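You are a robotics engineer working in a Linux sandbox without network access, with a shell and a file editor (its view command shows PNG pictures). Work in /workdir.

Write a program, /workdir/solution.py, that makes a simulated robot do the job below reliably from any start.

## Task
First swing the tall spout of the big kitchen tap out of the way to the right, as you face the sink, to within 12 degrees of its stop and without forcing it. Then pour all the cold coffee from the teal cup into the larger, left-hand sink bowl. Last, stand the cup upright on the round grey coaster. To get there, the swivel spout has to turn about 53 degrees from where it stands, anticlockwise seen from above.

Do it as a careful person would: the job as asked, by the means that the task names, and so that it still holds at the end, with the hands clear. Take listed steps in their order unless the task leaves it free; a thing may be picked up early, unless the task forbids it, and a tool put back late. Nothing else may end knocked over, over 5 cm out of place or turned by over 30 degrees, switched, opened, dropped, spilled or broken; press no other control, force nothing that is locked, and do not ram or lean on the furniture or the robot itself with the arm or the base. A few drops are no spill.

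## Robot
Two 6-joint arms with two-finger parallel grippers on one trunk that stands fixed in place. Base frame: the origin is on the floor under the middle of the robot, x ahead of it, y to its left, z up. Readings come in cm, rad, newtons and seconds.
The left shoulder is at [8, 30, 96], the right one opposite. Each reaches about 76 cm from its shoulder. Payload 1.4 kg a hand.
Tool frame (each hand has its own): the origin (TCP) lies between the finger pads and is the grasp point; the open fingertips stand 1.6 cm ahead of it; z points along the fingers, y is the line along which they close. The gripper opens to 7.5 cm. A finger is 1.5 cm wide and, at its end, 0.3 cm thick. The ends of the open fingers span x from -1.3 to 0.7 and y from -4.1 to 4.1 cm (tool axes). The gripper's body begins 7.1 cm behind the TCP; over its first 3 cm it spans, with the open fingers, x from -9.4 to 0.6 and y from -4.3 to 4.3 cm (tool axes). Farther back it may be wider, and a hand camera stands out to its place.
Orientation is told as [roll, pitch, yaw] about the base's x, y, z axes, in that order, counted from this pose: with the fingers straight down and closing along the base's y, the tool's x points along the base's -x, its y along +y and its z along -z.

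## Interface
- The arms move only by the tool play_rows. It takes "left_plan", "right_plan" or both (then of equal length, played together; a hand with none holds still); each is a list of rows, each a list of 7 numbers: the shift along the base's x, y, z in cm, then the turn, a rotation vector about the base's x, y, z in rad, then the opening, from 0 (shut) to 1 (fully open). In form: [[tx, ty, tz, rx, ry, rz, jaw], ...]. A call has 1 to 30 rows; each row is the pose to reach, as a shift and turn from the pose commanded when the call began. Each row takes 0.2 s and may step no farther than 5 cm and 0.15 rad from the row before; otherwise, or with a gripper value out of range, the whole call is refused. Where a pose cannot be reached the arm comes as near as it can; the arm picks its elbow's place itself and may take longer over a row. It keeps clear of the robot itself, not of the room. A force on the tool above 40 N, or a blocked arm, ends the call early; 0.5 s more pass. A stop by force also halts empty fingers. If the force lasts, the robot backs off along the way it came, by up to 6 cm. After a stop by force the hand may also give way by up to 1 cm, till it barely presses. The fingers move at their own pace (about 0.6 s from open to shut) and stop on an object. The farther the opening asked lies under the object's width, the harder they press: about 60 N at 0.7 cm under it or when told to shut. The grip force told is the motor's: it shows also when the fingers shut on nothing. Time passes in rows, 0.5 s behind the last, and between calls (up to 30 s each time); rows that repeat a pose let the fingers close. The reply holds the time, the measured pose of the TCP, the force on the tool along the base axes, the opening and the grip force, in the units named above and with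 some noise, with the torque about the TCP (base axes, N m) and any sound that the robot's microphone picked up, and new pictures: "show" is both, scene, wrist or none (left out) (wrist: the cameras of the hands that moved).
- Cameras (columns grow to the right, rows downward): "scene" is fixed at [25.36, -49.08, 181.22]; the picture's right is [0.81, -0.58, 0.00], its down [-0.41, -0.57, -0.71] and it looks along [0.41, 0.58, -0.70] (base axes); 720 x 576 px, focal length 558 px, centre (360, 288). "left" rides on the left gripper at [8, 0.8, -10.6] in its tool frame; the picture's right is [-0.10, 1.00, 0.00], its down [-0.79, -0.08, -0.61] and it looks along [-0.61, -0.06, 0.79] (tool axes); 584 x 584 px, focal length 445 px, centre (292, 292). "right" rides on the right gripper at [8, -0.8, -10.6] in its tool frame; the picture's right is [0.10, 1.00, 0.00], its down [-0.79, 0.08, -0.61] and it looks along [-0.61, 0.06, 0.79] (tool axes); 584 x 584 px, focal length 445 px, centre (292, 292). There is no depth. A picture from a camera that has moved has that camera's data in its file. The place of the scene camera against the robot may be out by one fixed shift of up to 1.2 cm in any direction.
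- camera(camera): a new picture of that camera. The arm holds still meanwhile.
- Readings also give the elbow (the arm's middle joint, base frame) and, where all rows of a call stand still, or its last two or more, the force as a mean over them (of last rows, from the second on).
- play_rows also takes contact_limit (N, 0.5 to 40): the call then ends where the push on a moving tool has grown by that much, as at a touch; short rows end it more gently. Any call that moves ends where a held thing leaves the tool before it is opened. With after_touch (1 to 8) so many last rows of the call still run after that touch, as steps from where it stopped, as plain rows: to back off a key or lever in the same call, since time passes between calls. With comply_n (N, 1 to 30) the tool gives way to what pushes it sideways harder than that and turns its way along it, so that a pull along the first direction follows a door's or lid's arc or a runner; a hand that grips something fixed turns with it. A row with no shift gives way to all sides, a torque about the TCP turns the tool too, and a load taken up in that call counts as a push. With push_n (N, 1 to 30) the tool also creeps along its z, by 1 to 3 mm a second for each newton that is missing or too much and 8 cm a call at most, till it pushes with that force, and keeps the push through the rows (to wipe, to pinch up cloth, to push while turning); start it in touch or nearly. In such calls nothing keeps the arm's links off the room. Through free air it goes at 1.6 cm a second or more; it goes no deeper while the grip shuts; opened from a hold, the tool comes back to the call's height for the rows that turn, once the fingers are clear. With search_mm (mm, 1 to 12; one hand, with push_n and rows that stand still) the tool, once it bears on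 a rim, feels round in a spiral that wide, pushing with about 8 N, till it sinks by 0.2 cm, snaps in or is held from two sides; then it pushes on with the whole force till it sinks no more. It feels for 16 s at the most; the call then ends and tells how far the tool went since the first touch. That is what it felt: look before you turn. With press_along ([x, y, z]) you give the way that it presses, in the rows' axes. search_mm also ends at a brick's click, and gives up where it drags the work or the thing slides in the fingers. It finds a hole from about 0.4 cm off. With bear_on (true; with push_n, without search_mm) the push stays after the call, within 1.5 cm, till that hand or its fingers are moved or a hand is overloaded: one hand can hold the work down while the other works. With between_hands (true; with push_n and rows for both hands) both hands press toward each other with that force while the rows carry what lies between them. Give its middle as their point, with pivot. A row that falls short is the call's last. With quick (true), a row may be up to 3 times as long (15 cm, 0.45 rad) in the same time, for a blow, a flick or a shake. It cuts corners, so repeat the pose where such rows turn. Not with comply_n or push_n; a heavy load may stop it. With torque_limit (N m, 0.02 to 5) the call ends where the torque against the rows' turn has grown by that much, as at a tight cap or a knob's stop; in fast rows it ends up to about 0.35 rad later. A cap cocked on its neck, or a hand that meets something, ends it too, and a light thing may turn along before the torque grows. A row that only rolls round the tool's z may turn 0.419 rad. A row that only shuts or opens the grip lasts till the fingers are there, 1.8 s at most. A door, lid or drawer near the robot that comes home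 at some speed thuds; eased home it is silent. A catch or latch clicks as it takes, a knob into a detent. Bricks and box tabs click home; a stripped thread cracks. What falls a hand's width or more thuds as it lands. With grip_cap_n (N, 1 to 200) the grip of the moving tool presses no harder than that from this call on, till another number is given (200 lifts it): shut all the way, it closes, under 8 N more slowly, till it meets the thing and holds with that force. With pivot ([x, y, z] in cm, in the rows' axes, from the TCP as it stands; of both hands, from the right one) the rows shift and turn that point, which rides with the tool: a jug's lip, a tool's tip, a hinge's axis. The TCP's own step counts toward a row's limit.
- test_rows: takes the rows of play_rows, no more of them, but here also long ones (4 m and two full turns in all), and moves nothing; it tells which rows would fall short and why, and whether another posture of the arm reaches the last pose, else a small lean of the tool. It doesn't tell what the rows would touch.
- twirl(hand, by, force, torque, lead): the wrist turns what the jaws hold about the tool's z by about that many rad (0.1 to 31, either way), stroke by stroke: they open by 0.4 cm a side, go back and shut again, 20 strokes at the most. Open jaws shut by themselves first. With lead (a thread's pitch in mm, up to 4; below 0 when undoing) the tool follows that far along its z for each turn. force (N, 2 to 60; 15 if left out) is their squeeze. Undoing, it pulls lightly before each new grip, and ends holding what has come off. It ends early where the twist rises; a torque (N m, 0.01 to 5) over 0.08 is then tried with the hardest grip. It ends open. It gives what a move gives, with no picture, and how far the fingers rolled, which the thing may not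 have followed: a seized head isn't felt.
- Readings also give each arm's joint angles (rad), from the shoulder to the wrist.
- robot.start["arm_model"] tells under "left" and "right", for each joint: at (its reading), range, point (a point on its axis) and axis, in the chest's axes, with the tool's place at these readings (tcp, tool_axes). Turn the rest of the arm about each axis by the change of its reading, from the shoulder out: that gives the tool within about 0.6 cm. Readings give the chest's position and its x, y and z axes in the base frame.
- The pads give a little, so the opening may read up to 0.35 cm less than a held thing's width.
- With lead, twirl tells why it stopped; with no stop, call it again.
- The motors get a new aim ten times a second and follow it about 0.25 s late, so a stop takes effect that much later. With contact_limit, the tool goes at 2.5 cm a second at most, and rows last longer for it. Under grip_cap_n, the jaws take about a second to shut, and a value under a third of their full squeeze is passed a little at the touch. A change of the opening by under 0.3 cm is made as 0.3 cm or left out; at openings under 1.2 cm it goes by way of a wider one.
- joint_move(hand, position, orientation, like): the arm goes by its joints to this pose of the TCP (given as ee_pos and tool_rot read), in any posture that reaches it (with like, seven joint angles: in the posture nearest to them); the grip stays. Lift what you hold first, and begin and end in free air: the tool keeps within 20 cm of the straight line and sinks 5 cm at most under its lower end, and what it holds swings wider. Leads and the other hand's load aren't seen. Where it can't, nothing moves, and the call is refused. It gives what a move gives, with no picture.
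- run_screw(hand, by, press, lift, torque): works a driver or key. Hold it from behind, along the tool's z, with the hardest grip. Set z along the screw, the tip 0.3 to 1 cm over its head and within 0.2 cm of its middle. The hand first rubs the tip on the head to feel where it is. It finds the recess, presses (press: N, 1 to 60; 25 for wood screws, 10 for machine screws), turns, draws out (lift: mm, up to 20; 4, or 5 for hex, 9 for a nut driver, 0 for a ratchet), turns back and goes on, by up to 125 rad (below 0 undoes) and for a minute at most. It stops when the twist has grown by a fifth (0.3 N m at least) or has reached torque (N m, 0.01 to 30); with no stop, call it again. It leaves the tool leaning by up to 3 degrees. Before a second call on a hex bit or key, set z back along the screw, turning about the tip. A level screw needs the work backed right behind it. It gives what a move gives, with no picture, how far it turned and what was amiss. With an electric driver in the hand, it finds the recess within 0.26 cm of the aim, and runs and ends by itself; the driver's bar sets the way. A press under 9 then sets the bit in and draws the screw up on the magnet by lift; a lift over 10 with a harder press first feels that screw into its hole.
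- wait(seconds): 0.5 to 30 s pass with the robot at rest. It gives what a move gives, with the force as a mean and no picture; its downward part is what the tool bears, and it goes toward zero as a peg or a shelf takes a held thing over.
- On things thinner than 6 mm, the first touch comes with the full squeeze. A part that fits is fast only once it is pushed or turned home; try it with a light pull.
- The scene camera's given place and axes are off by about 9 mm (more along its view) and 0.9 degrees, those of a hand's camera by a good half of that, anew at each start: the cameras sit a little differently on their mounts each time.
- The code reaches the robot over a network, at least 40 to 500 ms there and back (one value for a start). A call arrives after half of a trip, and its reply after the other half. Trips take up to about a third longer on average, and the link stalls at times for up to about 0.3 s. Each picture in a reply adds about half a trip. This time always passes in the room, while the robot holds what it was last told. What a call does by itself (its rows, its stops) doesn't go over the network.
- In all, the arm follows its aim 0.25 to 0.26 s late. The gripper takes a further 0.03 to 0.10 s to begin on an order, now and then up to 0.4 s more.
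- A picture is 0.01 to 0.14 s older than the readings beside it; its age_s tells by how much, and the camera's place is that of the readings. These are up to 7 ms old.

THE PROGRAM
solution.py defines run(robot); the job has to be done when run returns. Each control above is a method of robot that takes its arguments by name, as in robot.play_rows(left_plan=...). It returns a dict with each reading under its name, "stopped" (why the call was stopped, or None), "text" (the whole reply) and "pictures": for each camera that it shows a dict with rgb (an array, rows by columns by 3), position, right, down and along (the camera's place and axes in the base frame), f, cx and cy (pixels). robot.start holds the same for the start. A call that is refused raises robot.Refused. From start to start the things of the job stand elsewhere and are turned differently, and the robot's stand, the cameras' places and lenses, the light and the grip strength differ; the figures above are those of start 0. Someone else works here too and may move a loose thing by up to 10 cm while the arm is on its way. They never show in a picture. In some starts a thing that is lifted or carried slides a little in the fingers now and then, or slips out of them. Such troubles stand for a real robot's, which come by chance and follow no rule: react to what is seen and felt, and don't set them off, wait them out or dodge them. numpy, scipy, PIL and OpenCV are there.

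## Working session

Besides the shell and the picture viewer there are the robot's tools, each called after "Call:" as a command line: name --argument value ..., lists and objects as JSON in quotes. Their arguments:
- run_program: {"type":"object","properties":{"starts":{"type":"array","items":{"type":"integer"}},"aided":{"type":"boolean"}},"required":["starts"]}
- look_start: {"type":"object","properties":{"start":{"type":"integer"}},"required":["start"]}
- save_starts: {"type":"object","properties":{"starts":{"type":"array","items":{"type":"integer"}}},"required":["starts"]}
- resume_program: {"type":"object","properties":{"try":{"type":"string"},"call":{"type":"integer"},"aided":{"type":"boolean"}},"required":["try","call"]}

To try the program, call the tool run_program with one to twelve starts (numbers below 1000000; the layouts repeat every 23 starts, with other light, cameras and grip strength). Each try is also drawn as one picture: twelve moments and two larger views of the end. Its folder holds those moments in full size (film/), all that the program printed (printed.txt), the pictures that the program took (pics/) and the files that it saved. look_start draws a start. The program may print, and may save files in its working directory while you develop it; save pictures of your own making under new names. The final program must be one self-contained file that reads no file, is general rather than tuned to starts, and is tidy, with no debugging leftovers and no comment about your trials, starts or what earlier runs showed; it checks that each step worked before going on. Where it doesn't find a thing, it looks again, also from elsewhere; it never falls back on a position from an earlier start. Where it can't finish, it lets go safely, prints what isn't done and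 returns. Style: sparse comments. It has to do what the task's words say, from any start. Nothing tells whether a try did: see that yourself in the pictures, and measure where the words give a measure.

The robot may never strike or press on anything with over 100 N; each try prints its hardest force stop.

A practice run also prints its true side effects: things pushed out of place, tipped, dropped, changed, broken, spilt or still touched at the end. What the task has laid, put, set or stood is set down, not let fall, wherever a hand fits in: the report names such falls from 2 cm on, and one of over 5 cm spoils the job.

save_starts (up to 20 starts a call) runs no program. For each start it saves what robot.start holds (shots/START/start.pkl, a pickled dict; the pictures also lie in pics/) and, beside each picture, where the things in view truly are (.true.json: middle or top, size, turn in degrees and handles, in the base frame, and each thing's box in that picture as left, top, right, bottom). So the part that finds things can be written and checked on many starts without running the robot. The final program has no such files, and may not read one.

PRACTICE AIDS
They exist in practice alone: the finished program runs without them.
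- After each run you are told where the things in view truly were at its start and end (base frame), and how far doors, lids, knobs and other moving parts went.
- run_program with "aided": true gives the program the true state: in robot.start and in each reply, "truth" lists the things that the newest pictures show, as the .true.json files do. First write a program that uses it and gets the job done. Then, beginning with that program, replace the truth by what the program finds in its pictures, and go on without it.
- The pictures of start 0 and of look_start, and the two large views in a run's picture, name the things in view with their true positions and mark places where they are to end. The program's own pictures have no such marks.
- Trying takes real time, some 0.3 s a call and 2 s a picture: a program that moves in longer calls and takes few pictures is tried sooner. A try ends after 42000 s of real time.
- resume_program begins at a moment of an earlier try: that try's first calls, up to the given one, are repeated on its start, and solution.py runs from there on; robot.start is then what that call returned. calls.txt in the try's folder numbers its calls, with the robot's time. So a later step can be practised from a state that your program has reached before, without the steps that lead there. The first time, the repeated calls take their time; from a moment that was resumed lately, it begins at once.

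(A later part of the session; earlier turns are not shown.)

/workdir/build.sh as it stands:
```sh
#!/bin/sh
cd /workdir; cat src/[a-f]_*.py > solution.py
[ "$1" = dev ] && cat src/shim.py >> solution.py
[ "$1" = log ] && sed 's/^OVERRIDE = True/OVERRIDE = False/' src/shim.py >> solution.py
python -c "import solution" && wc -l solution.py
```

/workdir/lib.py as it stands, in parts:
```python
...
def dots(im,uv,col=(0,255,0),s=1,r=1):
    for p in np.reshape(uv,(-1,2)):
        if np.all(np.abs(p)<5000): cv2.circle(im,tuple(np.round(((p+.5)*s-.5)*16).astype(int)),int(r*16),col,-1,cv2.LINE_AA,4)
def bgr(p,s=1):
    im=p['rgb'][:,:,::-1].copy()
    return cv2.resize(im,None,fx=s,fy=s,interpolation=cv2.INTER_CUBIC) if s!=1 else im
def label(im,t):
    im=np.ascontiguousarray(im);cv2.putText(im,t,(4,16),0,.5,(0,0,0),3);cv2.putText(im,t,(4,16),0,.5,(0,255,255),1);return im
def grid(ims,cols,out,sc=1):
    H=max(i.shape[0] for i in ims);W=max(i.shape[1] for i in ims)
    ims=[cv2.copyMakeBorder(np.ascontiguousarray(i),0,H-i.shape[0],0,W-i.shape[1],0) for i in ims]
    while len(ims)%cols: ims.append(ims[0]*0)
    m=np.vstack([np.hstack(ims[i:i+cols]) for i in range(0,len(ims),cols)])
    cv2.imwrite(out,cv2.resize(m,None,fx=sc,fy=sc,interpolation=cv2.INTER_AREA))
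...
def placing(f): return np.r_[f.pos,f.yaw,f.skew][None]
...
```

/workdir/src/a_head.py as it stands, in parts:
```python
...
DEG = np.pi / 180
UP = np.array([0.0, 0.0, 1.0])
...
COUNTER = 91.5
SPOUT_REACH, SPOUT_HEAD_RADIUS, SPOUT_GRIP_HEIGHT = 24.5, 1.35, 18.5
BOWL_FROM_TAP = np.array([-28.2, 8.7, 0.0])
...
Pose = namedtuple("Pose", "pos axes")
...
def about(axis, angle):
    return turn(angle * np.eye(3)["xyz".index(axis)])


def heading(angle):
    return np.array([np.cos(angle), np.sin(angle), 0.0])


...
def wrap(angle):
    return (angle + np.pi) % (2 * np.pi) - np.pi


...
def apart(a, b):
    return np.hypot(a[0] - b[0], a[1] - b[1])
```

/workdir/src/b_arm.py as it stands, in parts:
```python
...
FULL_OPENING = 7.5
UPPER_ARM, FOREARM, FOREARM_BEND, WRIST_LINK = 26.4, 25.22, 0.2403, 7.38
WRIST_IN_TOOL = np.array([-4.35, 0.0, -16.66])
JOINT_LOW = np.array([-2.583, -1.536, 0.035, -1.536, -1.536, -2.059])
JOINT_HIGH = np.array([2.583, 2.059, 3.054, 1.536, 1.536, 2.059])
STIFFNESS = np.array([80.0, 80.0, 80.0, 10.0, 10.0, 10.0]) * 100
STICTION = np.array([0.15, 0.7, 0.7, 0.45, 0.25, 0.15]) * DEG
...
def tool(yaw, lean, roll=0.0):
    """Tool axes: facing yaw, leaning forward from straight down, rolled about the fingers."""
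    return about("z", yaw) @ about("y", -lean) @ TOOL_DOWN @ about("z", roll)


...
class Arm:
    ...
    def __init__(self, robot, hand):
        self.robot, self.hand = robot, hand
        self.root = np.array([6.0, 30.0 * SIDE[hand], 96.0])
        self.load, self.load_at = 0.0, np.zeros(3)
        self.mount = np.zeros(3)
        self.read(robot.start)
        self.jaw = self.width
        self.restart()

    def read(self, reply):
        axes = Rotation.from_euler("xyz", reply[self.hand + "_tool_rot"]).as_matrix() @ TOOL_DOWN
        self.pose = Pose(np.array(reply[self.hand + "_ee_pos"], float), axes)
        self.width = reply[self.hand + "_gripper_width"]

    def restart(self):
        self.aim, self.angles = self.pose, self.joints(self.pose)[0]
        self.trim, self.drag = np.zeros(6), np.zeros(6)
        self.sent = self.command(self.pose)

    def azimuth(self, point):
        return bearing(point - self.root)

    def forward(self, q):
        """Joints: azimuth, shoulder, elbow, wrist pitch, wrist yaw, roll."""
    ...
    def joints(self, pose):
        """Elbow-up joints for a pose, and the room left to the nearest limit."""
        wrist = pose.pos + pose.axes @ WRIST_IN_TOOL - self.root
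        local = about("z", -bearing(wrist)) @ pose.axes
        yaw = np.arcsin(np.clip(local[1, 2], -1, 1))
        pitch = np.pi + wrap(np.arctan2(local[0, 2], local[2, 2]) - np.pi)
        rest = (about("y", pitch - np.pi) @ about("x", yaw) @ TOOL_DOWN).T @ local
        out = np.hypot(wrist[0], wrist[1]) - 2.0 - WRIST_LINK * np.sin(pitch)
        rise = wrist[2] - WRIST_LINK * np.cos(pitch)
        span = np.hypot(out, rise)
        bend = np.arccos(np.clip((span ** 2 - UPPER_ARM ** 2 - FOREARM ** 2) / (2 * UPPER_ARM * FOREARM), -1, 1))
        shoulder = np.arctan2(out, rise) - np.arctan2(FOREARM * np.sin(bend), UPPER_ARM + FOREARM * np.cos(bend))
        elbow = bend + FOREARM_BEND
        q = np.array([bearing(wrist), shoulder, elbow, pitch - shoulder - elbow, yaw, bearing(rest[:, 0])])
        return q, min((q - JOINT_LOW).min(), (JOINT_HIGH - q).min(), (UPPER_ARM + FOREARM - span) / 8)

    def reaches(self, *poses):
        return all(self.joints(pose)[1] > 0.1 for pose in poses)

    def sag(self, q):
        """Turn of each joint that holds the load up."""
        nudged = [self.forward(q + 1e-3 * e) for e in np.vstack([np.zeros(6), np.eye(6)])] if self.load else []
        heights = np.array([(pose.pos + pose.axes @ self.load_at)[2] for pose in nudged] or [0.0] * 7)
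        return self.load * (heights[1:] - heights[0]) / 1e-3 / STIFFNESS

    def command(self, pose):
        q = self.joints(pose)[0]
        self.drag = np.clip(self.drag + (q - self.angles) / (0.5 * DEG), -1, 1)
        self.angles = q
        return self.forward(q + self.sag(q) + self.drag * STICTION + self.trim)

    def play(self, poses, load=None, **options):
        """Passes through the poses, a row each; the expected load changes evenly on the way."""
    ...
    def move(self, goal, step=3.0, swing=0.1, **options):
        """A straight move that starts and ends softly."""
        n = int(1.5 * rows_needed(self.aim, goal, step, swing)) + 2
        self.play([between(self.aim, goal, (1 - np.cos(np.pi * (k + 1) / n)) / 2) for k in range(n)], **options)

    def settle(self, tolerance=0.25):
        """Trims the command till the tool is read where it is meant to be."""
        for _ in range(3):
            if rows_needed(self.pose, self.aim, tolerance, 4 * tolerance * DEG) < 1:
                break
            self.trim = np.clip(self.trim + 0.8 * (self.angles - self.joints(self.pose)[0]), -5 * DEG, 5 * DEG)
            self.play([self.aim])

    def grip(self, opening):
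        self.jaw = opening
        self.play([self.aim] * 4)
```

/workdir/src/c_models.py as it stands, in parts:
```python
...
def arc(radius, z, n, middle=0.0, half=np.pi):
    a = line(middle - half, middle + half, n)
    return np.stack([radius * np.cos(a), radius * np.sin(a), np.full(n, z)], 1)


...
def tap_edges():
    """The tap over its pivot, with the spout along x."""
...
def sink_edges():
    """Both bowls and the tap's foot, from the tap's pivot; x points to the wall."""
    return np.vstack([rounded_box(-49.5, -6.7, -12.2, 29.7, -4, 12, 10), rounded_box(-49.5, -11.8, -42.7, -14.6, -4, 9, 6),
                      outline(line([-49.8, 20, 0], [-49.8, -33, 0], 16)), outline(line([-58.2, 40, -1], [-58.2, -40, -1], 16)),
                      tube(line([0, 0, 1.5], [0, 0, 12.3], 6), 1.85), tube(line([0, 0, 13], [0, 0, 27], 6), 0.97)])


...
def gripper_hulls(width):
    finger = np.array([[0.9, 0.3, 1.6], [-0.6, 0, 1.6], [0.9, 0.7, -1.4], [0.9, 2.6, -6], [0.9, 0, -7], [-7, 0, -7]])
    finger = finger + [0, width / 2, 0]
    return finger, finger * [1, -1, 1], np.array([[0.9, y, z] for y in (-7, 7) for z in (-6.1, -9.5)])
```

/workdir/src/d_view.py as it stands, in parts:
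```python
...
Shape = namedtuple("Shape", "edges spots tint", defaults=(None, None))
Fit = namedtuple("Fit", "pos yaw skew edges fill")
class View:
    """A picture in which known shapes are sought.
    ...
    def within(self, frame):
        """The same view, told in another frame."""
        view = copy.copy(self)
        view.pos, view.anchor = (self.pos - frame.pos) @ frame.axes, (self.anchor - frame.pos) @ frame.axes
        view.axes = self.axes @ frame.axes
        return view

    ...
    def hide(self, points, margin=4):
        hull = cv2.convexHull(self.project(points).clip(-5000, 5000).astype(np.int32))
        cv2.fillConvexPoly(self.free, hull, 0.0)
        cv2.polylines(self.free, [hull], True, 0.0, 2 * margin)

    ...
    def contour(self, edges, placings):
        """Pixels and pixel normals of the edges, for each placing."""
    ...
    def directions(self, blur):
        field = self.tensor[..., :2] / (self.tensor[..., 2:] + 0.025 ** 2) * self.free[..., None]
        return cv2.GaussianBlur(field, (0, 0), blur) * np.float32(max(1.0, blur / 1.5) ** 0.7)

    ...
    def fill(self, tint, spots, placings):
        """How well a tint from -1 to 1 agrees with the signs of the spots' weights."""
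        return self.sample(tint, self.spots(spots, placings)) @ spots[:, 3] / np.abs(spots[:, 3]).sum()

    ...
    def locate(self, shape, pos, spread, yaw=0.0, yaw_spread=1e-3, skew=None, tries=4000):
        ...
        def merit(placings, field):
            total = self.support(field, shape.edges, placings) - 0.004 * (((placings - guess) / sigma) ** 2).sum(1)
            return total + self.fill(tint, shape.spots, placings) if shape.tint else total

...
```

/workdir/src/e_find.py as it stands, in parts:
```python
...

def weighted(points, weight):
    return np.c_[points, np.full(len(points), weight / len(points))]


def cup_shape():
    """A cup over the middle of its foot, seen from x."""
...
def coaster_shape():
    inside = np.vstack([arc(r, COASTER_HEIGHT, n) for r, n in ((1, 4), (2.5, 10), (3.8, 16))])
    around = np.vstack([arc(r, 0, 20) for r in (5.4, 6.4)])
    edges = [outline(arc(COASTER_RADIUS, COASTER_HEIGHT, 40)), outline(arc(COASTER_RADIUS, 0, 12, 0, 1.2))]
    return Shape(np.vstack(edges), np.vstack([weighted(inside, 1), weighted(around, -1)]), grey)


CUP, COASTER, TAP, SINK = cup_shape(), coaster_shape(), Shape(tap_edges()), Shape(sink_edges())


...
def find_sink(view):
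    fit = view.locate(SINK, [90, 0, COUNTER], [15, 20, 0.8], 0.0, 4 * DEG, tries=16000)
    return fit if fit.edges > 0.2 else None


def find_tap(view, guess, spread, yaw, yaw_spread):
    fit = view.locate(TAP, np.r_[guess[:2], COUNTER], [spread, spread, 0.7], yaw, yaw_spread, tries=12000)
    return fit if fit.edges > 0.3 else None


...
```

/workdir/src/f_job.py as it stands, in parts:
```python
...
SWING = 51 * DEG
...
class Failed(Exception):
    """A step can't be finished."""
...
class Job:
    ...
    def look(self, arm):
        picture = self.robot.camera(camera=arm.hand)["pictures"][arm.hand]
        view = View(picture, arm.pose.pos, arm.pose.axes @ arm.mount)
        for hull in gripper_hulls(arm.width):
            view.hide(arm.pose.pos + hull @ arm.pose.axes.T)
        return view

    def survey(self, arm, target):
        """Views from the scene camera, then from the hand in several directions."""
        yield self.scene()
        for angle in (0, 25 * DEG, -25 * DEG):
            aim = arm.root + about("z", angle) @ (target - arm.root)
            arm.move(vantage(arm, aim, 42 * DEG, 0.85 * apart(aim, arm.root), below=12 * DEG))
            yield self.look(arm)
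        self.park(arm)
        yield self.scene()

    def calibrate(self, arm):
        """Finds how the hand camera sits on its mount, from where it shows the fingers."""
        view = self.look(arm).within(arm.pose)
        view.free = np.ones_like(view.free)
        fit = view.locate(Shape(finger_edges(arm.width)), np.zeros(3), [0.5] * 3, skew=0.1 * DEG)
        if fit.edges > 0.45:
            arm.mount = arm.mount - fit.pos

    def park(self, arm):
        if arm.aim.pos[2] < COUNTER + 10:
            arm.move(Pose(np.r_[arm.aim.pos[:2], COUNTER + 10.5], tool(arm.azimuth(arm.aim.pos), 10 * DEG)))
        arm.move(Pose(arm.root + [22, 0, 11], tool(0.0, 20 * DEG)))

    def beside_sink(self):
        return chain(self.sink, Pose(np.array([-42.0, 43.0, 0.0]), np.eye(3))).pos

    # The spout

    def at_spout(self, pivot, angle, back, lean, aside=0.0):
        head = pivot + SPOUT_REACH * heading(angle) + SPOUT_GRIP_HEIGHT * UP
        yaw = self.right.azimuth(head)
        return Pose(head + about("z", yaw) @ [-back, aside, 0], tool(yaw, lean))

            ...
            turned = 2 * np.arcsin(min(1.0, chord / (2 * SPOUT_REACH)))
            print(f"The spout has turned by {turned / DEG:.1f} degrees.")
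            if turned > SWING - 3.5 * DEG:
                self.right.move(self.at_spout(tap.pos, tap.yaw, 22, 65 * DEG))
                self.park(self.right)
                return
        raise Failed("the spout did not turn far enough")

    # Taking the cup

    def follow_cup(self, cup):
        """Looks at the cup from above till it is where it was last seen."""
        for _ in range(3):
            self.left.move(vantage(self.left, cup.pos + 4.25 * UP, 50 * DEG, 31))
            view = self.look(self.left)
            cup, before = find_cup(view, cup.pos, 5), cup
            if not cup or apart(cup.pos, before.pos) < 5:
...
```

```bash
cd /workdir && head -32 runs/006_start0/printed.txt | cut -c1-210; echo; head -40 runs/006_start4/printed.txt | cut -c1-210; ls runs/006_start4/pics
```

```text
   1 t2 park/move right [ 30.4 -30.  102. ] err [-0.14  0.03  0.3 ] [-0.  -0.2 -0. ] w 7.5 F [1.5, -0.6, -1.8] trim [0. 0. 0. 0. 0. 0.] 
   2 t4 park/move right [ 28. -30. 107.] err [-0.21  0.    0.38] [-0.1 -0.6 -0. ] w 7.5 F [0.8, -0.4, 1.2] trim [0. 0. 0. 0. 0. 0.] 
FIT mount right [-0.18  0.64  0.22] edges 0.80
   4 t7 park/move left [ 30.6  30.2 102. ] err [0.01 0.01 0.19] [-0.1 -0.4 -0.1] w 7.5 F [-0.6, -0.4, -1.9] trim [0. 0. 0. 0. 0. 0.] 
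   5 t9 park/move left [ 28.  30. 107.] err [-0.06  0.03  0.25] [-0.1 -0.6  0.1] w 7.5 F [-0.1, 1.4, -1.6] trim [0. 0. 0. 0. 0. 0.] 
FIT mount left [ 0.76  0.57 -0.18] edges 0.78
FIT sink #7 scene ok pos [ 99.39 -15.91  92.14] yaw 0.3 skew [-0.8  0.9  0. ] edges 0.45 fill 0.00 ERR [ 1.89 -0.61  0.64]
FIT tap #7 scene ok pos [ 99.69 -15.12  92.08] yaw 169.8 skew [-0.3  1.  -0.2] edges 0.61 fill 0.00 yawerr 0.8 ERR [ 2.13 -0.15  0.58]
   8 t15 swing_spout/seek_tap/inspect_tap/move right [ 54.4 -16.6 110.6] err [ 0.1   0.12 -0.06] [ 0.   0.3 -0.1] w 7.5 F [-5.6, -1.5, -3.4] trim [0. 0. 0. 0. 0. 0.] 
FIT tap #9 right ok pos [ 98.03 -14.75  91.09] yaw 170.7 skew [ 2.3 -3.5 -0.7] edges 0.72 fill 0.00 yawerr 1.7 ERR [ 0.41 -0.16 -0.41]
   10 t18 swing_spout/seek_tap/inspect_tap/move right [ 66.2 -13.  109.6] err [-0.06  0.02 -0.03] [-0.2  0.3 -0.1] w 7.5 F [-9.8, -3.9, -4.0] trim [0. 0. 0. 0. 0. 0.] 
FIT tap #11 right ok pos [ 97.92 -14.78  90.86] yaw 170.7 skew [ 2.2 -4.   0. ] edges 0.69 fill 0.00 yawerr 1.7 ERR [ 0.29 -0.19 -0.64]
   12 t21 swing_spout/push_spout/move right [ 68.  -12.5 109.4] err [-0.07  0.08 -0.25] [-0.2  0.4  0.2] w 7.5 F [2.8, 0.9, 2.4] trim [0. 0. 0. 0. 0. 0.] 
   13 t24 swing_spout/push_spout/move right [ 75.2 -10.4 109.4] err [-0.12  0.17  0.13] [-0.1 -0.1  0.2] w 7.5 F [-8.7, -3.5, -2.3] trim [0. 0. 0. 0. 0. 0.] 
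   14 t26 swing_spout/push_spout/grip right [ 75.2 -10.4 109.4] err [ 0.01 -0.01  0.03] [-0.2  0.1  0. ] w 3.6 F [-7.1, -2.5, -1.8] trim [0. 0. 0. 0. 0. 0.] 
   15 t30 swing_spout/push_spout right [ 76.6 -24.  109.4] err [-0.19  0.99  0.11] [0.1 0.  1.6] w 3.62 F [-2.3, 1.7, 0.8] trim [0. 0. 0. 0. 0. 0.] 
   16 t31 swing_spout/push_spout/settle right [ 76.6 -24.  109.4] err [-0.09  0.37  0.09] [0.  0.  0.9] w 3.62 F [-6.8, 0.7, -0.7] trim [-0.4  0.2 -0.2 -0.  -0.9 -0.1] 
   17 t35 swing_spout/push_spout right [ 81.1 -31.5 109.4] err [-0.05  0.49 -2.84] [0.1 3.2 0.7] w 3.62 F [11.2, 1.6, -1.1] trim [-0.4  0.2 -0.2 -0.  -0.9 -0.1] ROOM -0.02
   18 t36 swing_spout/push_spout/settle right [ 81.1 -31.5 109.4] err [-0.2   0.43  0.74] [ 0.  -2.   0.7] w 3.62 F [4.7, 1.2, 0.5] trim [-0.7  2.2 -5.   2.2 -1.2 -0.1] ROOM -0.02
   19 t37 swing_spout/push_spout/settle right [ 81.1 -31.5 109.4] err [ 0.14  0.21 -3.17] [0.1 2.8 0.4] w 3.62 F [-4.4, 2.3, 1.1] trim [-0.8  5.  -5.   5.  -1.5 -0.2] ROOM -0.02
   20 t38 swing_spout/push_spout/settle right [ 81.1 -31.5 109.4] err [ 0.13  0.15 -2.72] [0.1 2.3 0.3] w 3.62 F [2.4, 1.7, 2.3] trim [-0.9  5.  -5.   5.  -1.8 -0.2] ROOM -0.02
   21 t40 swing_spout/push_spout/grip right [ 81.1 -31.5 109.4] err [-0.1  -0.26 -1.17] [-0.   1.2 -0.1] w 7.5 F [-1.3, 0.3, -0.6] trim [0. 0. 0. 0. 0. 0.] ROOM -0.02
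   STOPPED 22 stopped in row 10 (right hand): the arm was blocked; the commanded pose is now the measured one
   22 t43 swing_spout/push_spout/move right [ 73.1 -31.3 106.8] err [0. 0. 0.] [0. 0. 0.] w 7.5 F [-6.3, 0.1, -1.8] trim [0. 0. 0. 0. 0. 0.] ROOM 0.01
Traceback (most recent call last):
  File "solution.py", line 950, in run
    _run(_Robot(robot))
    ~~~~^^^^^^^^^^^^^^^
  File "solution.py", line 823, in run
    Job(robot).run()
    ~~~~~~~~~~~~~~^^
  File "solution.py", line 810, in run

   1 t2 park/move right [ 48.5 -19.6 102. ] err [ 0.06  0.04 -4.08] [-0.3  2.  -3.4] w 7.5 F [-0.6, -0.2, -2.8] trim [0. 0. 0. 0. 0. 0.] ROOM -0.25
   2 t6 park/move right [ 28. -30. 107.] err [-0.14 -0.05 -3.  ] [ 0.5  1.5 -3.4] w 7.5 F [2.5, 0.4, 2.4] trim [0. 0. 0. 0. 0. 0.] ROOM -0.18
FIT mount right [ 1.1   0.33 -0.52] edges 0.80
   4 t8 park/move left [ 49.8  29.8 102. ] err [ 0.01 -0.01 -4.01] [-0.1  2.4 -0.1] w 7.5 F [4.1, -0.2, 0.7] trim [0. 0. 0. 0. 0. 0.] ROOM -0.25
   5 t12 park/move left [ 28.  30. 107.] err [-0.1  -0.02 -2.93] [ 0.1  1.3 -0.1] w 7.5 F [2.1, -0.2, 1.3] trim [0. 0. 0. 0. 0. 0.] ROOM -0.18
FIT mount left [-0.74  0.03  0.73] edges 0.77
FIT sink #7 scene ok pos [88.71  9.18 91.79] yaw 0.1 skew [ 0.1  0.6 -0. ] edges 0.52 fill 0.00 ERR [ 1.21 -0.52  0.29]
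FIT tap #7 scene ok pos [89.36  8.89 91.72] yaw 169.2 skew [-0.   0.7  0. ] edges 0.59 fill 0.00 yawerr 0.2 ERR [ 1.84 -0.9   0.22]
   8 t18 swing_spout/seek_tap/inspect_tap/move right [ 47.5   0.5 110.2] err [ 0.02  0.01 -2.84] [ 1.8  2.6 -2. ] w 7.5 F [-2.5, -2.3, -1.2] trim [0. 0. 0. 0. 0. 0.] 
FIT tap #9 right ok pos [88.18  9.98 92.64] yaw 167.0 skew [ 1.4  5.2 -0.8] edges 0.49 fill 0.00 yawerr -2.0 ERR [0.86 1.13 1.14]
   10 t21 swing_spout/seek_tap/inspect_tap/move right [ 58.   10.6 111.1] err [ 0.06 -0.01 -2.75] [ 1.6  2.8 -1.3] w 7.5 F [-5.9, -5.5, -3.2] trim [0. 0. 0. 0. 0. 0.] 
FIT tap #11 right ok pos [86.33  9.5  92.85] yaw 168.7 skew [ 1.   3.1 -0.6] edges 0.42 fill 0.00 yawerr -0.3 ERR [-1.14 -0.07  1.35]
   12 t24 swing_spout/push_spout/move right [ 57.6  10.6 111.3] err [ 0.01 -0.04 -3.58] [ 1.2  3.5 -0.3] w 7.5 F [4.5, 4.3, 1.0] trim [0. 0. 0. 0. 0. 0.] 
   13 t27 swing_spout/push_spout/move right [ 63.5  15.2 111.3] err [-0.03 -0.12 -2.66] [ 1.9  2.7 -0.3] w 7.5 F [-7.1, -6.3, -1.3] trim [0. 0. 0. 0. 0. 0.] 
   14 t29 swing_spout/push_spout/grip right [ 63.5  15.2 111.3] err [-0.14  0.04 -2.65] [1.9 2.7 0.1] w 3.61 F [-4.4, -3.1, 0.0] trim [0. 0. 0. 0. 0. 0.] 
   15 t33 swing_spout/push_spout right [ 64.7   1.7 111.3] err [ 0.01 -0.01 -3.61] [ 1.8  3.2 -0. ] w 3.61 F [4.2, 3.6, 0.8] trim [0. 0. 0. 0. 0. 0.] 
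   16 t34 swing_spout/push_spout/settle right [ 64.7   1.7 111.3] err [-0.27 -0.19 -1.13] [ 0.7  1.  -0.2] w 3.61 F [1.5, 0.6, -2.3] trim [ 0.2 -1.1 -3.4  2.9 -0.2 -2.5] 
   17 t35 swing_spout/push_spout/settle right [ 64.7   1.7 111.3] err [-0.13 -0.17 -0.25] [-0.1  0.3 -0.2] w 3.61 F [1.5, 0.8, -0.2] trim [ 0.3 -0.7 -5.   4.3 -0.  -3.3] 
   18 t38 swing_spout/push_spout right [ 69.   -6.  111.3] err [-0.2   0.11  0.53] [-0.2 -0.2  0.2] w 3.61 F [-6.9, -2.4, -1.6] trim [ 0.3 -0.7 -5.   4.3 -0.  -3.3] 
   19 t40 swing_spout/push_spout/settle right [ 69.   -6.  111.3] err [ 0.01 -0.03  0.17] [-0.1 -0.   0. ] w 3.61 F [-3.6, -1.0, 0.6] trim [ 0.1 -0.3 -4.7  3.7 -0.1 -3.1] 
   20 t41 swing_spout/push_spout/grip right [ 69.   -6.  111.3] err [ 0.1   0.02 -2.38] [ 2.3  2.1 -0.2] w 7.5 F [-0.8, -0.9, 1.4] trim [0. 0. 0. 0. 0. 0.] 
   21 t44 swing_spout/push_spout/move right [ 61.9  -8.3 111.3] err [-0.02 -0.08 -3.43] [ 2.3  2.8 -0. ] w 7.5 F [4.8, 2.1, 0.1] trim [0. 0. 0. 0. 0. 0.] 
   22 t46 swing_spout/inspect_tap/move right [ 60.   -9.  111.3] err [ 0.03 -0.13 -2.66] [ 2.6  1.9 -1.1] w 7.5 F [1.4, 1.4, -0.8] trim [0. 0. 0. 0. 0. 0.] 
FIT tap #23 right ok pos [86.53  9.95 91.09] yaw 214.2 skew [ 4.6 -0.1  1.4] edges 0.40 fill 0.00 yawerr 45.1 ERR [  2.83 -18.17  -0.41] OVERRIDE
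The spout has turned by 2.7 degrees.
   24 t50 swing_spout/push_spout/move right [ 58.7  10.7 110. ] err [ 0.06 -0.01 -2.63] [ 2.3  2.9 -0.5] w 7.5 F [-1.7, -2.4, 1.5] trim [0. 0. 0. 0. 0. 0.] 
   25 t52 swing_spout/push_spout/move right [ 64.6  15.2 110. ] err [-0.03 -0.07 -2.6 ] [ 2.3  2.8 -0.2] w 7.5 F [-8.0, -5.5, -1.3] trim [0. 0. 0. 0. 0. 0.] 
   26 t54 swing_spout/push_spout/grip right [ 64.6  15.2 110. ] err [-0.46  0.59 -2.57] [2.1 2.9 0.6] w 3.61 F [-4.8, -2.8, -0.7] trim [0. 0. 0. 0. 0. 0.] 
   27 t58 swing_spout/push_spout right [ 65.7   2.4 110. ] err [-0.03  0.06 -3.39] [ 2.1  3.  -0. ] w 3.61 F [6.4, 2.8, 0.4] trim [0. 0. 0. 0. 0. 0.] 
   28 t59 swing_spout/push_spout/settle right [ 65.7   2.4 110. ] err [-0.14 -0.19 -1.09] [0.5 0.9 0. ] w 3.61 F [6.0, 3.4, -0.3] trim [ 0.1 -1.1 -3.1  2.9 -0.  -2.6] 
   29 t60 swing_spout/push_spout/settle right [ 65.7   2.4 110. ] err [-0.12 -0.11 -0.32] [0.2 0.4 0.1] w 3.61 F [0.2, 0.1, -2.3] trim [ 0.3 -1.  -4.9  4.2 -0.2 -3.3] 
   30 t64 swing_spout/push_spout right [ 69.6  -5.1 110. ] err [-0.15  0.06  0.73] [ 0.1 -0.5  0.1] w 3.61 F [-7.2, -2.3, -1.3] trim [ 0.3 -1.  -4.9  4.2 -0.2 -3.3] 
   31 t65 swing_spout/push_spout/settle right [ 69.6  -5.1 110. ] err [-0.03  0.08  0.21] [-0.  -0.1 -0.1] w 3.61 F [-5.8, -2.3, -1.0] trim [ 0.2 -0.6 -4.7  3.9 -0.2 -3.3] 
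   32 t66 swing_spout/push_spout/grip right [ 69.6  -5.1 110. ] err [ 0.04 -0.03 -2.34] [ 2.3  2.2 -0.1] w 7.5 F [-0.8, -0.9, 2.1] trim [0. 0. 0. 0. 0. 0.] 
   33 t69 swing_spout/push_spout/move right [ 62.5  -7.4 110. ] err [ 0.   -0.11 -3.43] [ 2.2  2.8 -0. ] w 7.5 F [4.8, 1.8, 0.3] trim [0. 0. 0. 0. 0. 0.] 
   34 t71 swing_spout/inspect_tap/move right [ 60.6  -8.2 110. ] err [ 0.03 -0.05 -2.98] [ 2.4  2.4 -1.2] w 7.5 F [-0.4, -0.5, -1.7] trim [0. 0. 0. 0. 0. 0.] 
FIT tap #35 right ok pos [88.14 10.53 90.63] yaw 213.1 skew [5.1 0.  0.8] edges 0.37 fill 0.00 yawerr 43.3 ERR [  4.23 -16.89  -0.87] OVERRIDE
The spout has turned by 2.6 degrees.
   36 t75 swing_spout/push_spout/move right [ 58.6  10.4 110. ] err [ 0.09 -0.06 -2.82] [ 2.   3.  -0.5] w 7.5 F [-4.1, -3.3, 0.2] trim [0. 0. 0. 0. 0. 0.] 
   37 t78 swing_spout/push_spout/move right [ 64.6  15.  110. ] err [-0.02 -0.07 -2.61] [ 2.1  2.6 -0.2] w 7.5 F [-6.2, -5.7, -1.6] trim [0. 0. 0. 0. 0. 0.] 
000_left.json
000_left.png
000_right.json
000_right.png
000_scene.json
000_scene.png
004_right.json
004_right.png
008_left.json
008_left.png
009_scene.json
009_scene.png
012_right.json
012_right.png
014_right.json
014_right.png
030_right.json
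030_right.png
046_right.json
046_right.png
063_right.json
063_right.png
```

```bash
cd /workdir && cat >> lib.py <<'E'
def entries(run):
    """Logged views of a run, with their pictures."""
    L=pickle.load(open(run+'/log.pkl','rb'))
    files=[f for f in sorted(glob.glob(run+'/pics/*.png')) if not os.path.basename(f).startswith('000_')]
    assert len(files)==len(L),(run,len(files),len(L))
    for e,f in zip(L,files):
        assert e['cam'] in f
        e['file']=f;e['name']=os.path.basename(run).replace('_start','/')+'#%d'%e['n']
    return L
def picture(e): return dict(e['pic'],rgb=cv2.imread(e['file'])[:,:,::-1].copy())
def view_of(e):
    p=picture(e)
    if e['cam']=='scene': return View(p)
    pose=Pose(*e['pose']);v=View(p,pose.pos,pose.axes@e['mount'])
    for h in gripper_hulls(e['width']): v.hide(pose.pos+h@pose.axes.T)
    return v
def true_of(e,kind):
    t=e['truth'].get({"cup":"teal coffee cup","coaster":"slate coaster","tap":"swivel spout","sink":"swivel spout"}[kind])
    if not t: return None
    if kind=="cup": return np.r_[(np.array(t["centre"])-1.8*heading(t["yaw"]*DEG))[:2],COUNTER],t["yaw"]*DEG
    if kind=="coaster": return np.r_[t["centre"][:2],COUNTER],0.0
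    return np.array(t["pivot"]),(204+t["now"])*DEG if kind=="tap" else 0.0
def drawn(e,fits=None,v=None,text=''):
    v=v or view_of(e);im=bgr(picture(e))
    edge=cv2.Canny((v.free*255).astype(np.uint8),50,100)>0;im[edge]=(255,0,255)
    for kind,a,kw,f,ok in (e['calls'] if fits is None else fits):
        f=Fit(*f);w=v.within(Pose(*a[0])) if kind=='held' else v
        sh={'cup':CUP,'held':CUP,'coaster':COASTER,'tap':TAP,'sink':SINK}[kind]
        dots(im,w.contour(sh.edges,placing(f))[0],(0,255,0) if ok else (0,0,255),r=1.3);text+=' %s %.2f/%.2f'%(kind[:4],f.edges,f.fill)
    return label(im if e['cam']=='scene' else im[::-1,::-1],e['name']+text)
E
cat > show.py <<'E'
from lib import *
# show.py cols scale filter runs...
ims=[]
for r in sys.argv[4:]:
    for e in entries(r):
        if any(k in e['who']+':'+e['cam']+':'+','.join(c[0] for c in e['calls'])+'#%d;'%e['n'] for k in sys.argv[3].split('|')): ims.append(drawn(e))
grid(ims,int(sys.argv[1]),'v/a.png',float(sys.argv[2]))
E
python show.py 3 1 inspect_tap runs/006_start0 runs/006_start4
```

```text
(no output)
```

View /workdir/v/a.png

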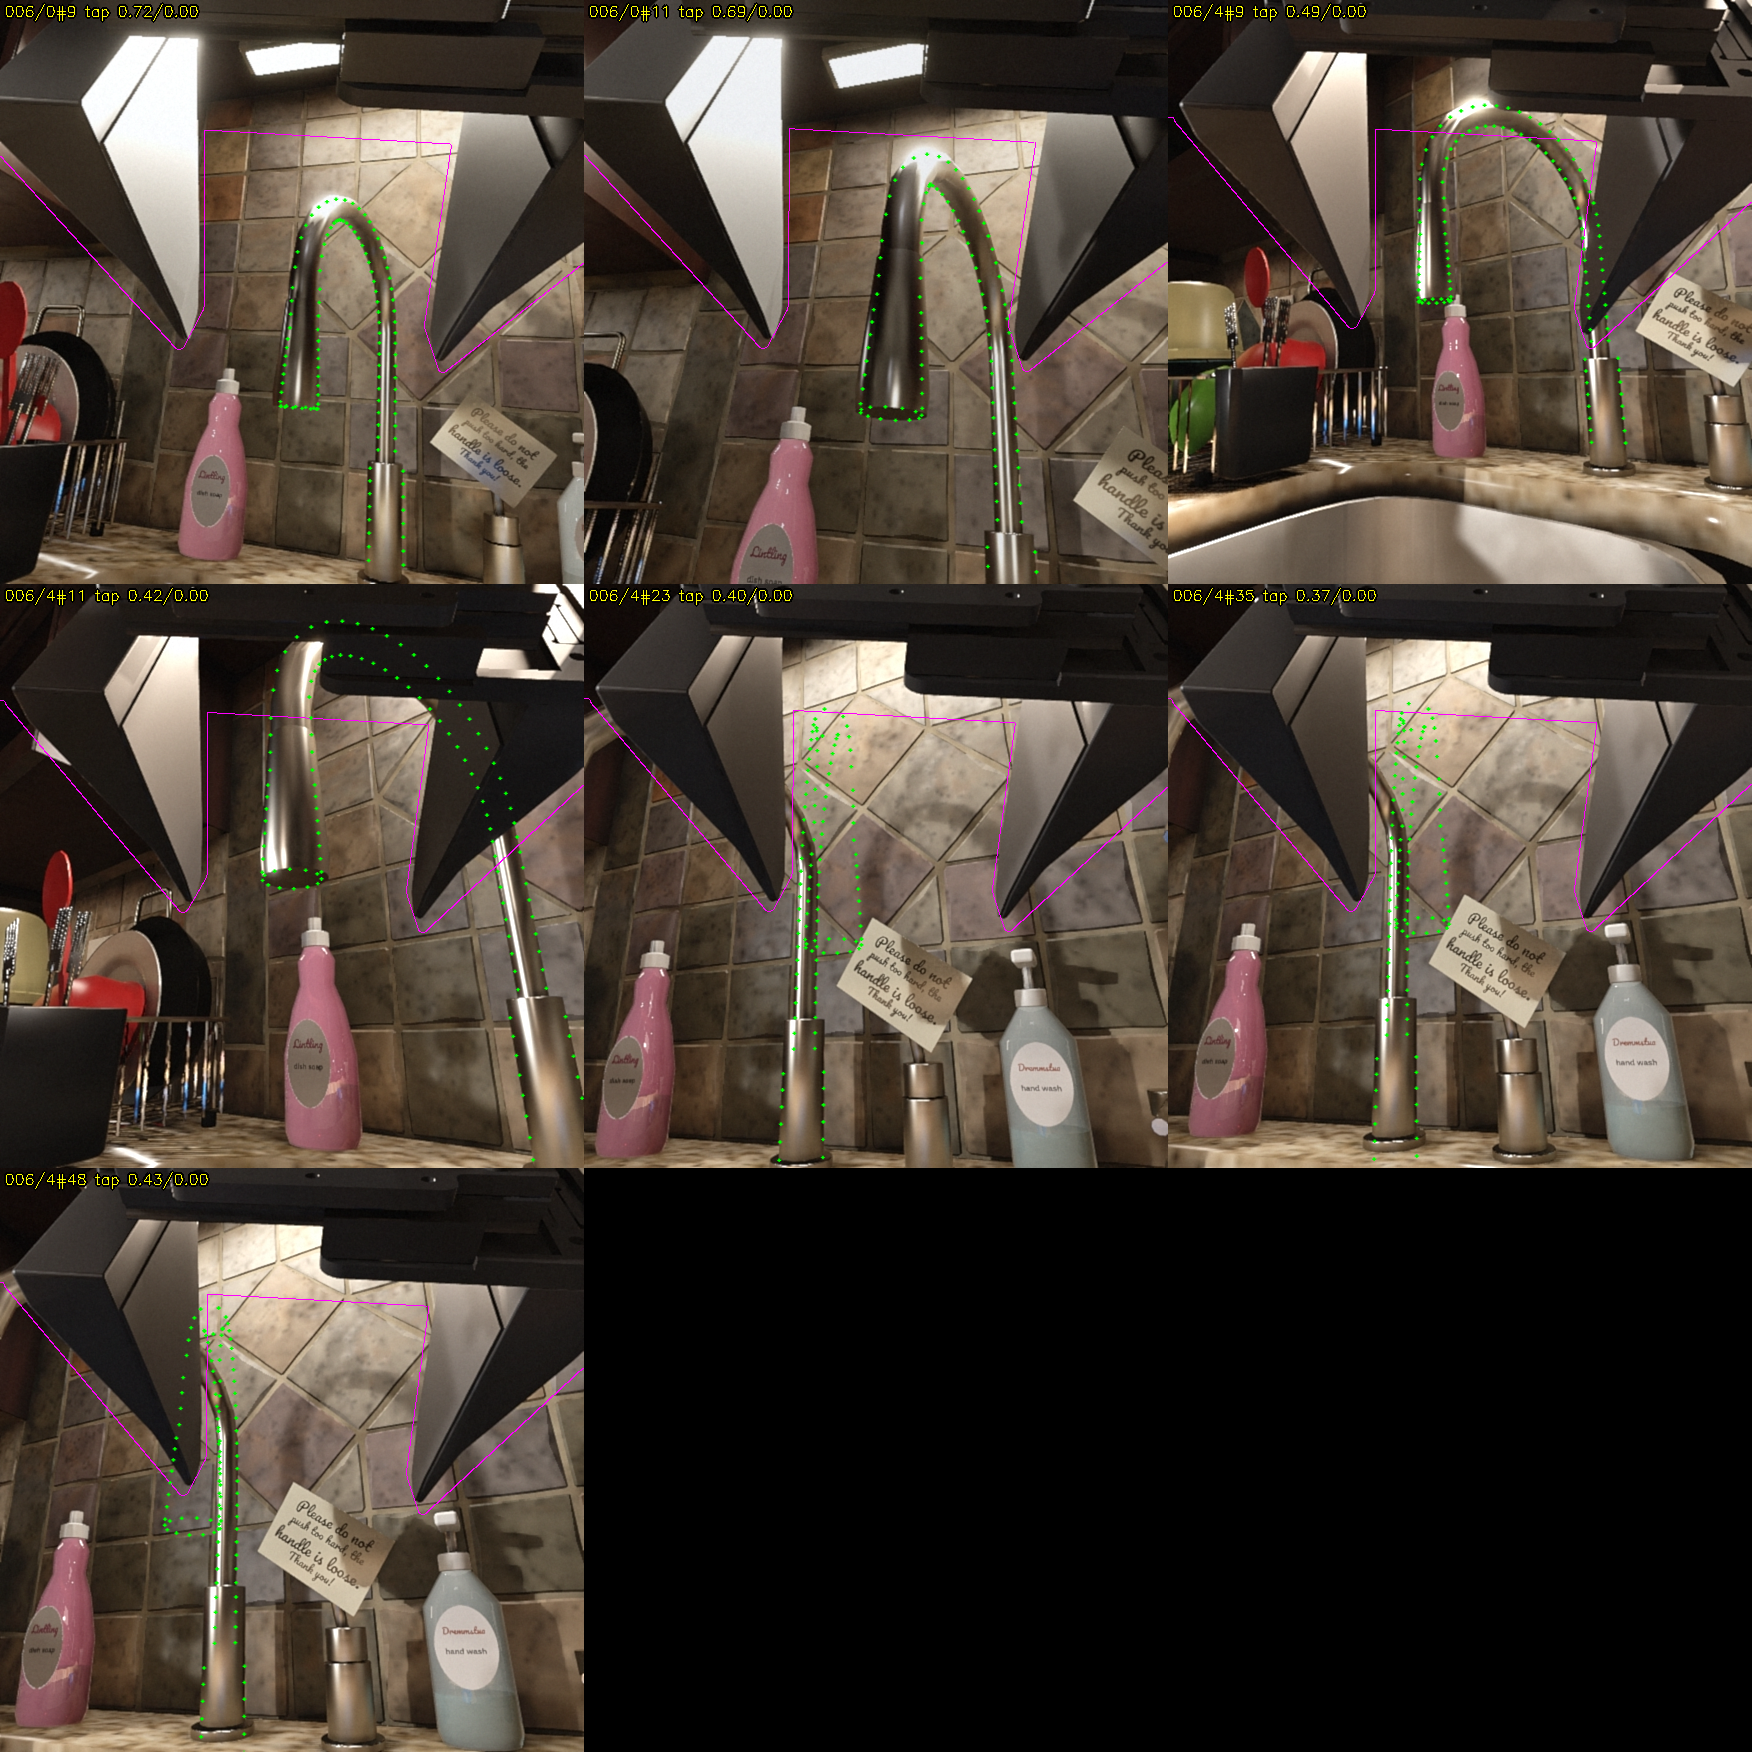

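```bash
cd /workdir && python - <<'E'
def sub(p,a,b):
    s=open(p).read();assert s.count(a)==1,(p,a,s.count(a));open(p,'w').write(s.replace(a,b))
p='src/b_arm.py'
sub(p,'JOINT_LOW = np.array([-2.583, -1.536, 0.035, -1.536, -1.536, -2.059])\nJOINT_HIGH = np.array([2.583, 2.059, 3.054, 1.536, 1.536, 2.059])',
 'JOINT_LOW = np.array([-2.55, -1.5, 0.48, -1.51, -1.51, -2.04])\nJOINT_HIGH = np.array([2.55, 2.03, 3.02, 1.51, 1.51, 2.04])')
sub(p,'return q, min((q - JOINT_LOW).min(), (JOINT_HIGH - q).min(), (UPPER_ARM + FOREARM - span) / 8)','return q, min((q - JOINT_LOW).min(), (JOINT_HIGH - q).min())')
sub(p,'self.joints(pose)[1] > 0.1 for','self.joints(pose)[1] > 0.08 for')
sub(p,'return self.forward(q + self.sag(q) + self.drag * STICTION + self.trim)','return self.forward(np.clip(q + self.sag(q) + self.drag * STICTION + self.trim, JOINT_LOW, JOINT_HIGH))')
sub(p,'''        self.jaw = self.width
        self.restart()
''','''        self.jaw = self.width
        self.restart(0.0)
''')
sub(p,'''    def restart(self):
        self.aim, self.angles = self.pose, self.joints(self.pose)[0]
        self.trim, self.drag = np.zeros(6), np.zeros(6)
        self.sent = self.command(self.pose)
''','''    def restart(self, drag):
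        """Takes the commanded pose anew from the measured one."""
        self.aim, self.angles = self.pose, self.joints(self.pose)[0]
        self.trim, self.drag = np.zeros(6), np.zeros(6) + drag
        self.sent = self.forward(self.angles + self.drag * STICTION)
''')
sub(p,'''                self.restart()
                raise''','''                self.restart(0.0)
                raise''')
sub(p,'''    def grip(self, opening):
        self.jaw = opening
        self.play([self.aim] * 4)''','''    def grip(self, opening, rows=4, **options):
        self.jaw = opening
        self.play([self.aim] * rows, **options)''')
p='src/a_head.py'
sub(p,'SPOUT_REACH, SPOUT_HEAD_RADIUS, SPOUT_GRIP_HEIGHT = 24.5, 1.35, 18.5','SPOUT_REACH, SPOUT_GRIP_HEIGHT = 24.5, 19.3')
p='src/e_find.py'
sub(p,'''def weighted(''','''def streaked(view):
    return view.directions(1.5)[..., 0]


def weighted(''')
sub(p,'''CUP, COASTER, TAP, SINK = cup_shape(), coaster_shape(), Shape(tap_edges()), Shape(sink_edges())
''','''def tap_shape():
    head = np.vstack([arc(0.8, z, 7) for z in np.arange(18.0, 26.0)]) + [SPOUT_REACH, 0, 0]
    return Shape(tap_edges(), weighted(head, 1), streaked)


CUP, COASTER, TAP, SINK = cup_shape(), coaster_shape(), tap_shape(), Shape(sink_edges())
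''')
p='src/d_view.py'
sub(p,'total + self.fill(tint','total + 0.6 * self.fill(tint')
p='src/f_job.py'
s=open(p).read()
a=s.index('    def park(self');b=s.index('    def beside_sink')
s=s[:a]+'''    def park(self, arm):
        if arm.aim.pos[2] < COUNTER + 10:
            above = np.r_[arm.aim.pos[:2], COUNTER + 10.5]
            rises = [Pose(above, tool(arm.azimuth(above), lean * DEG)) for lean in range(10, 100, 5)]
            arm.move(next(filter(arm.reaches, rises), rises[-1]))
        arm.move(Pose(arm.root + [22, 0, 11], tool(0.0, 20 * DEG)))

'''+s[b:]
a=s.index('    def at_spout');b=s.index('    # Taking the cup')
s=s[:a]+'''    def at_spout(self, pivot, angle, back, lean=102 * DEG):
        head = pivot + SPOUT_REACH * heading(angle) + SPOUT_GRIP_HEIGHT * UP
        yaw = self.right.azimuth(head)
        return Pose(head - back * heading(yaw), tool(yaw, lean))

    def inspect_tap(self, pivot, angle, back, spread, angle_spread):
        for farther, lean in ((0, 0), (5, 6), (2, -6)):
            self.right.move(self.at_spout(pivot, angle, back + farther, (83 - 0.8 * back + lean) * DEG))
            tap = find_tap(self.look(self.right), pivot, spread, angle, angle_spread)
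            if tap:
                return tap
        return None

    def seek_tap(self):
        for view in self.survey(self.right, np.array([65.0, -10.0, COUNTER])):
            sink = find_sink(view)
            tap = sink and find_tap(view, sink.pos, 1.5, sink.yaw + np.pi, 25 * DEG)
            tap = tap and self.inspect_tap(tap.pos, tap.yaw, 22, 2.5, 6 * DEG)
            if tap:
                self.sink = Pose(np.r_[(sink.pos[:2] + tap.pos[:2]) / 2, COUNTER], about("z", sink.yaw))
                return tap
        raise Failed("the tap was not found")

    def lead_spout(self, tap, angle):
        """Leads the spout round by its head in a light grip; gives the angle that the hand went with it."""
        arm = self.right
        depths = [d for d in (1.5, 1.0, 0.5) if arm.reaches(self.at_spout(tap.pos, tap.yaw + angle, -d))]
        back = -max(depths, default=0.0)
        arm.move(self.at_spout(tap.pos, tap.yaw, 7))
        arm.move(self.at_spout(tap.pos, tap.yaw, back), step=1.5)
        arm.settle(0.5)
        in_tool = np.array([0.0, 0.0, back])
        origin = arm.pose.pos + arm.pose.axes @ in_tool
        arm.grip(0.0, 8, grip_cap_n=10)
        asked = turned = 0.0
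        for _ in range(4):
            if arm.width < 1.5 or turned > angle - DEG or asked > angle + 6 * DEG:
                break
            more = min(angle - turned, 0.9 * angle) if asked == 0 else min(angle - turned, 9 * DEG)
            steps = np.linspace(asked, asked + more, int(more / (2 * DEG)) + 3)[1:]
            arm.play([self.at_spout(tap.pos, tap.yaw + a, back) for a in steps])
            asked += more
            chord = apart(arm.pose.pos + arm.pose.axes @ in_tool, origin)
            turned = 2 * np.arcsin(chord / (2 * SPOUT_REACH))
        held = arm.width > 1.5
        arm.jaw = FULL_OPENING
        arm.play([self.at_spout(tap.pos, tap.yaw + turned, back)] * 5)
        arm.move(self.at_spout(tap.pos, tap.yaw + turned, 7), step=1.5)
        return turned, held

    def swing_spout(self):
        tap = self.seek_tap()
        left_over = SWING
        for _ in range(4):
            tap = self.inspect_tap(tap.pos, tap.yaw, 11, 1.2, 3 * DEG) or tap
            turned, held = self.lead_spout(tap, left_over)
            after = self.inspect_tap(tap.pos, tap.yaw + turned, 22, 1.5, 25 * DEG)
            if after and not (held and abs(wrap(after.yaw - tap.yaw - turned)) < 8 * DEG):
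                turned = wrap(after.yaw - tap.yaw)
            elif not held:
                break
            left_over -= turned
            print(f"The spout has turned by {(SWING - left_over) / DEG:.1f} degrees.")
            if left_over < 3.5 * DEG:
                self.park(self.right)
                return
            tap = after or tap._replace(yaw=tap.yaw + turned)
        raise Failed("the spout did not turn far enough")

'''+s[b:]
s=s.replace('''            self.park(arm)
            self.calibrate(arm)''','''            self.park(arm)
            arm.restart(arm.drag)
            self.calibrate(arm)''')
open(p,'w').write(s)
E
./build.sh dev
```

```text
979 solution.py
```

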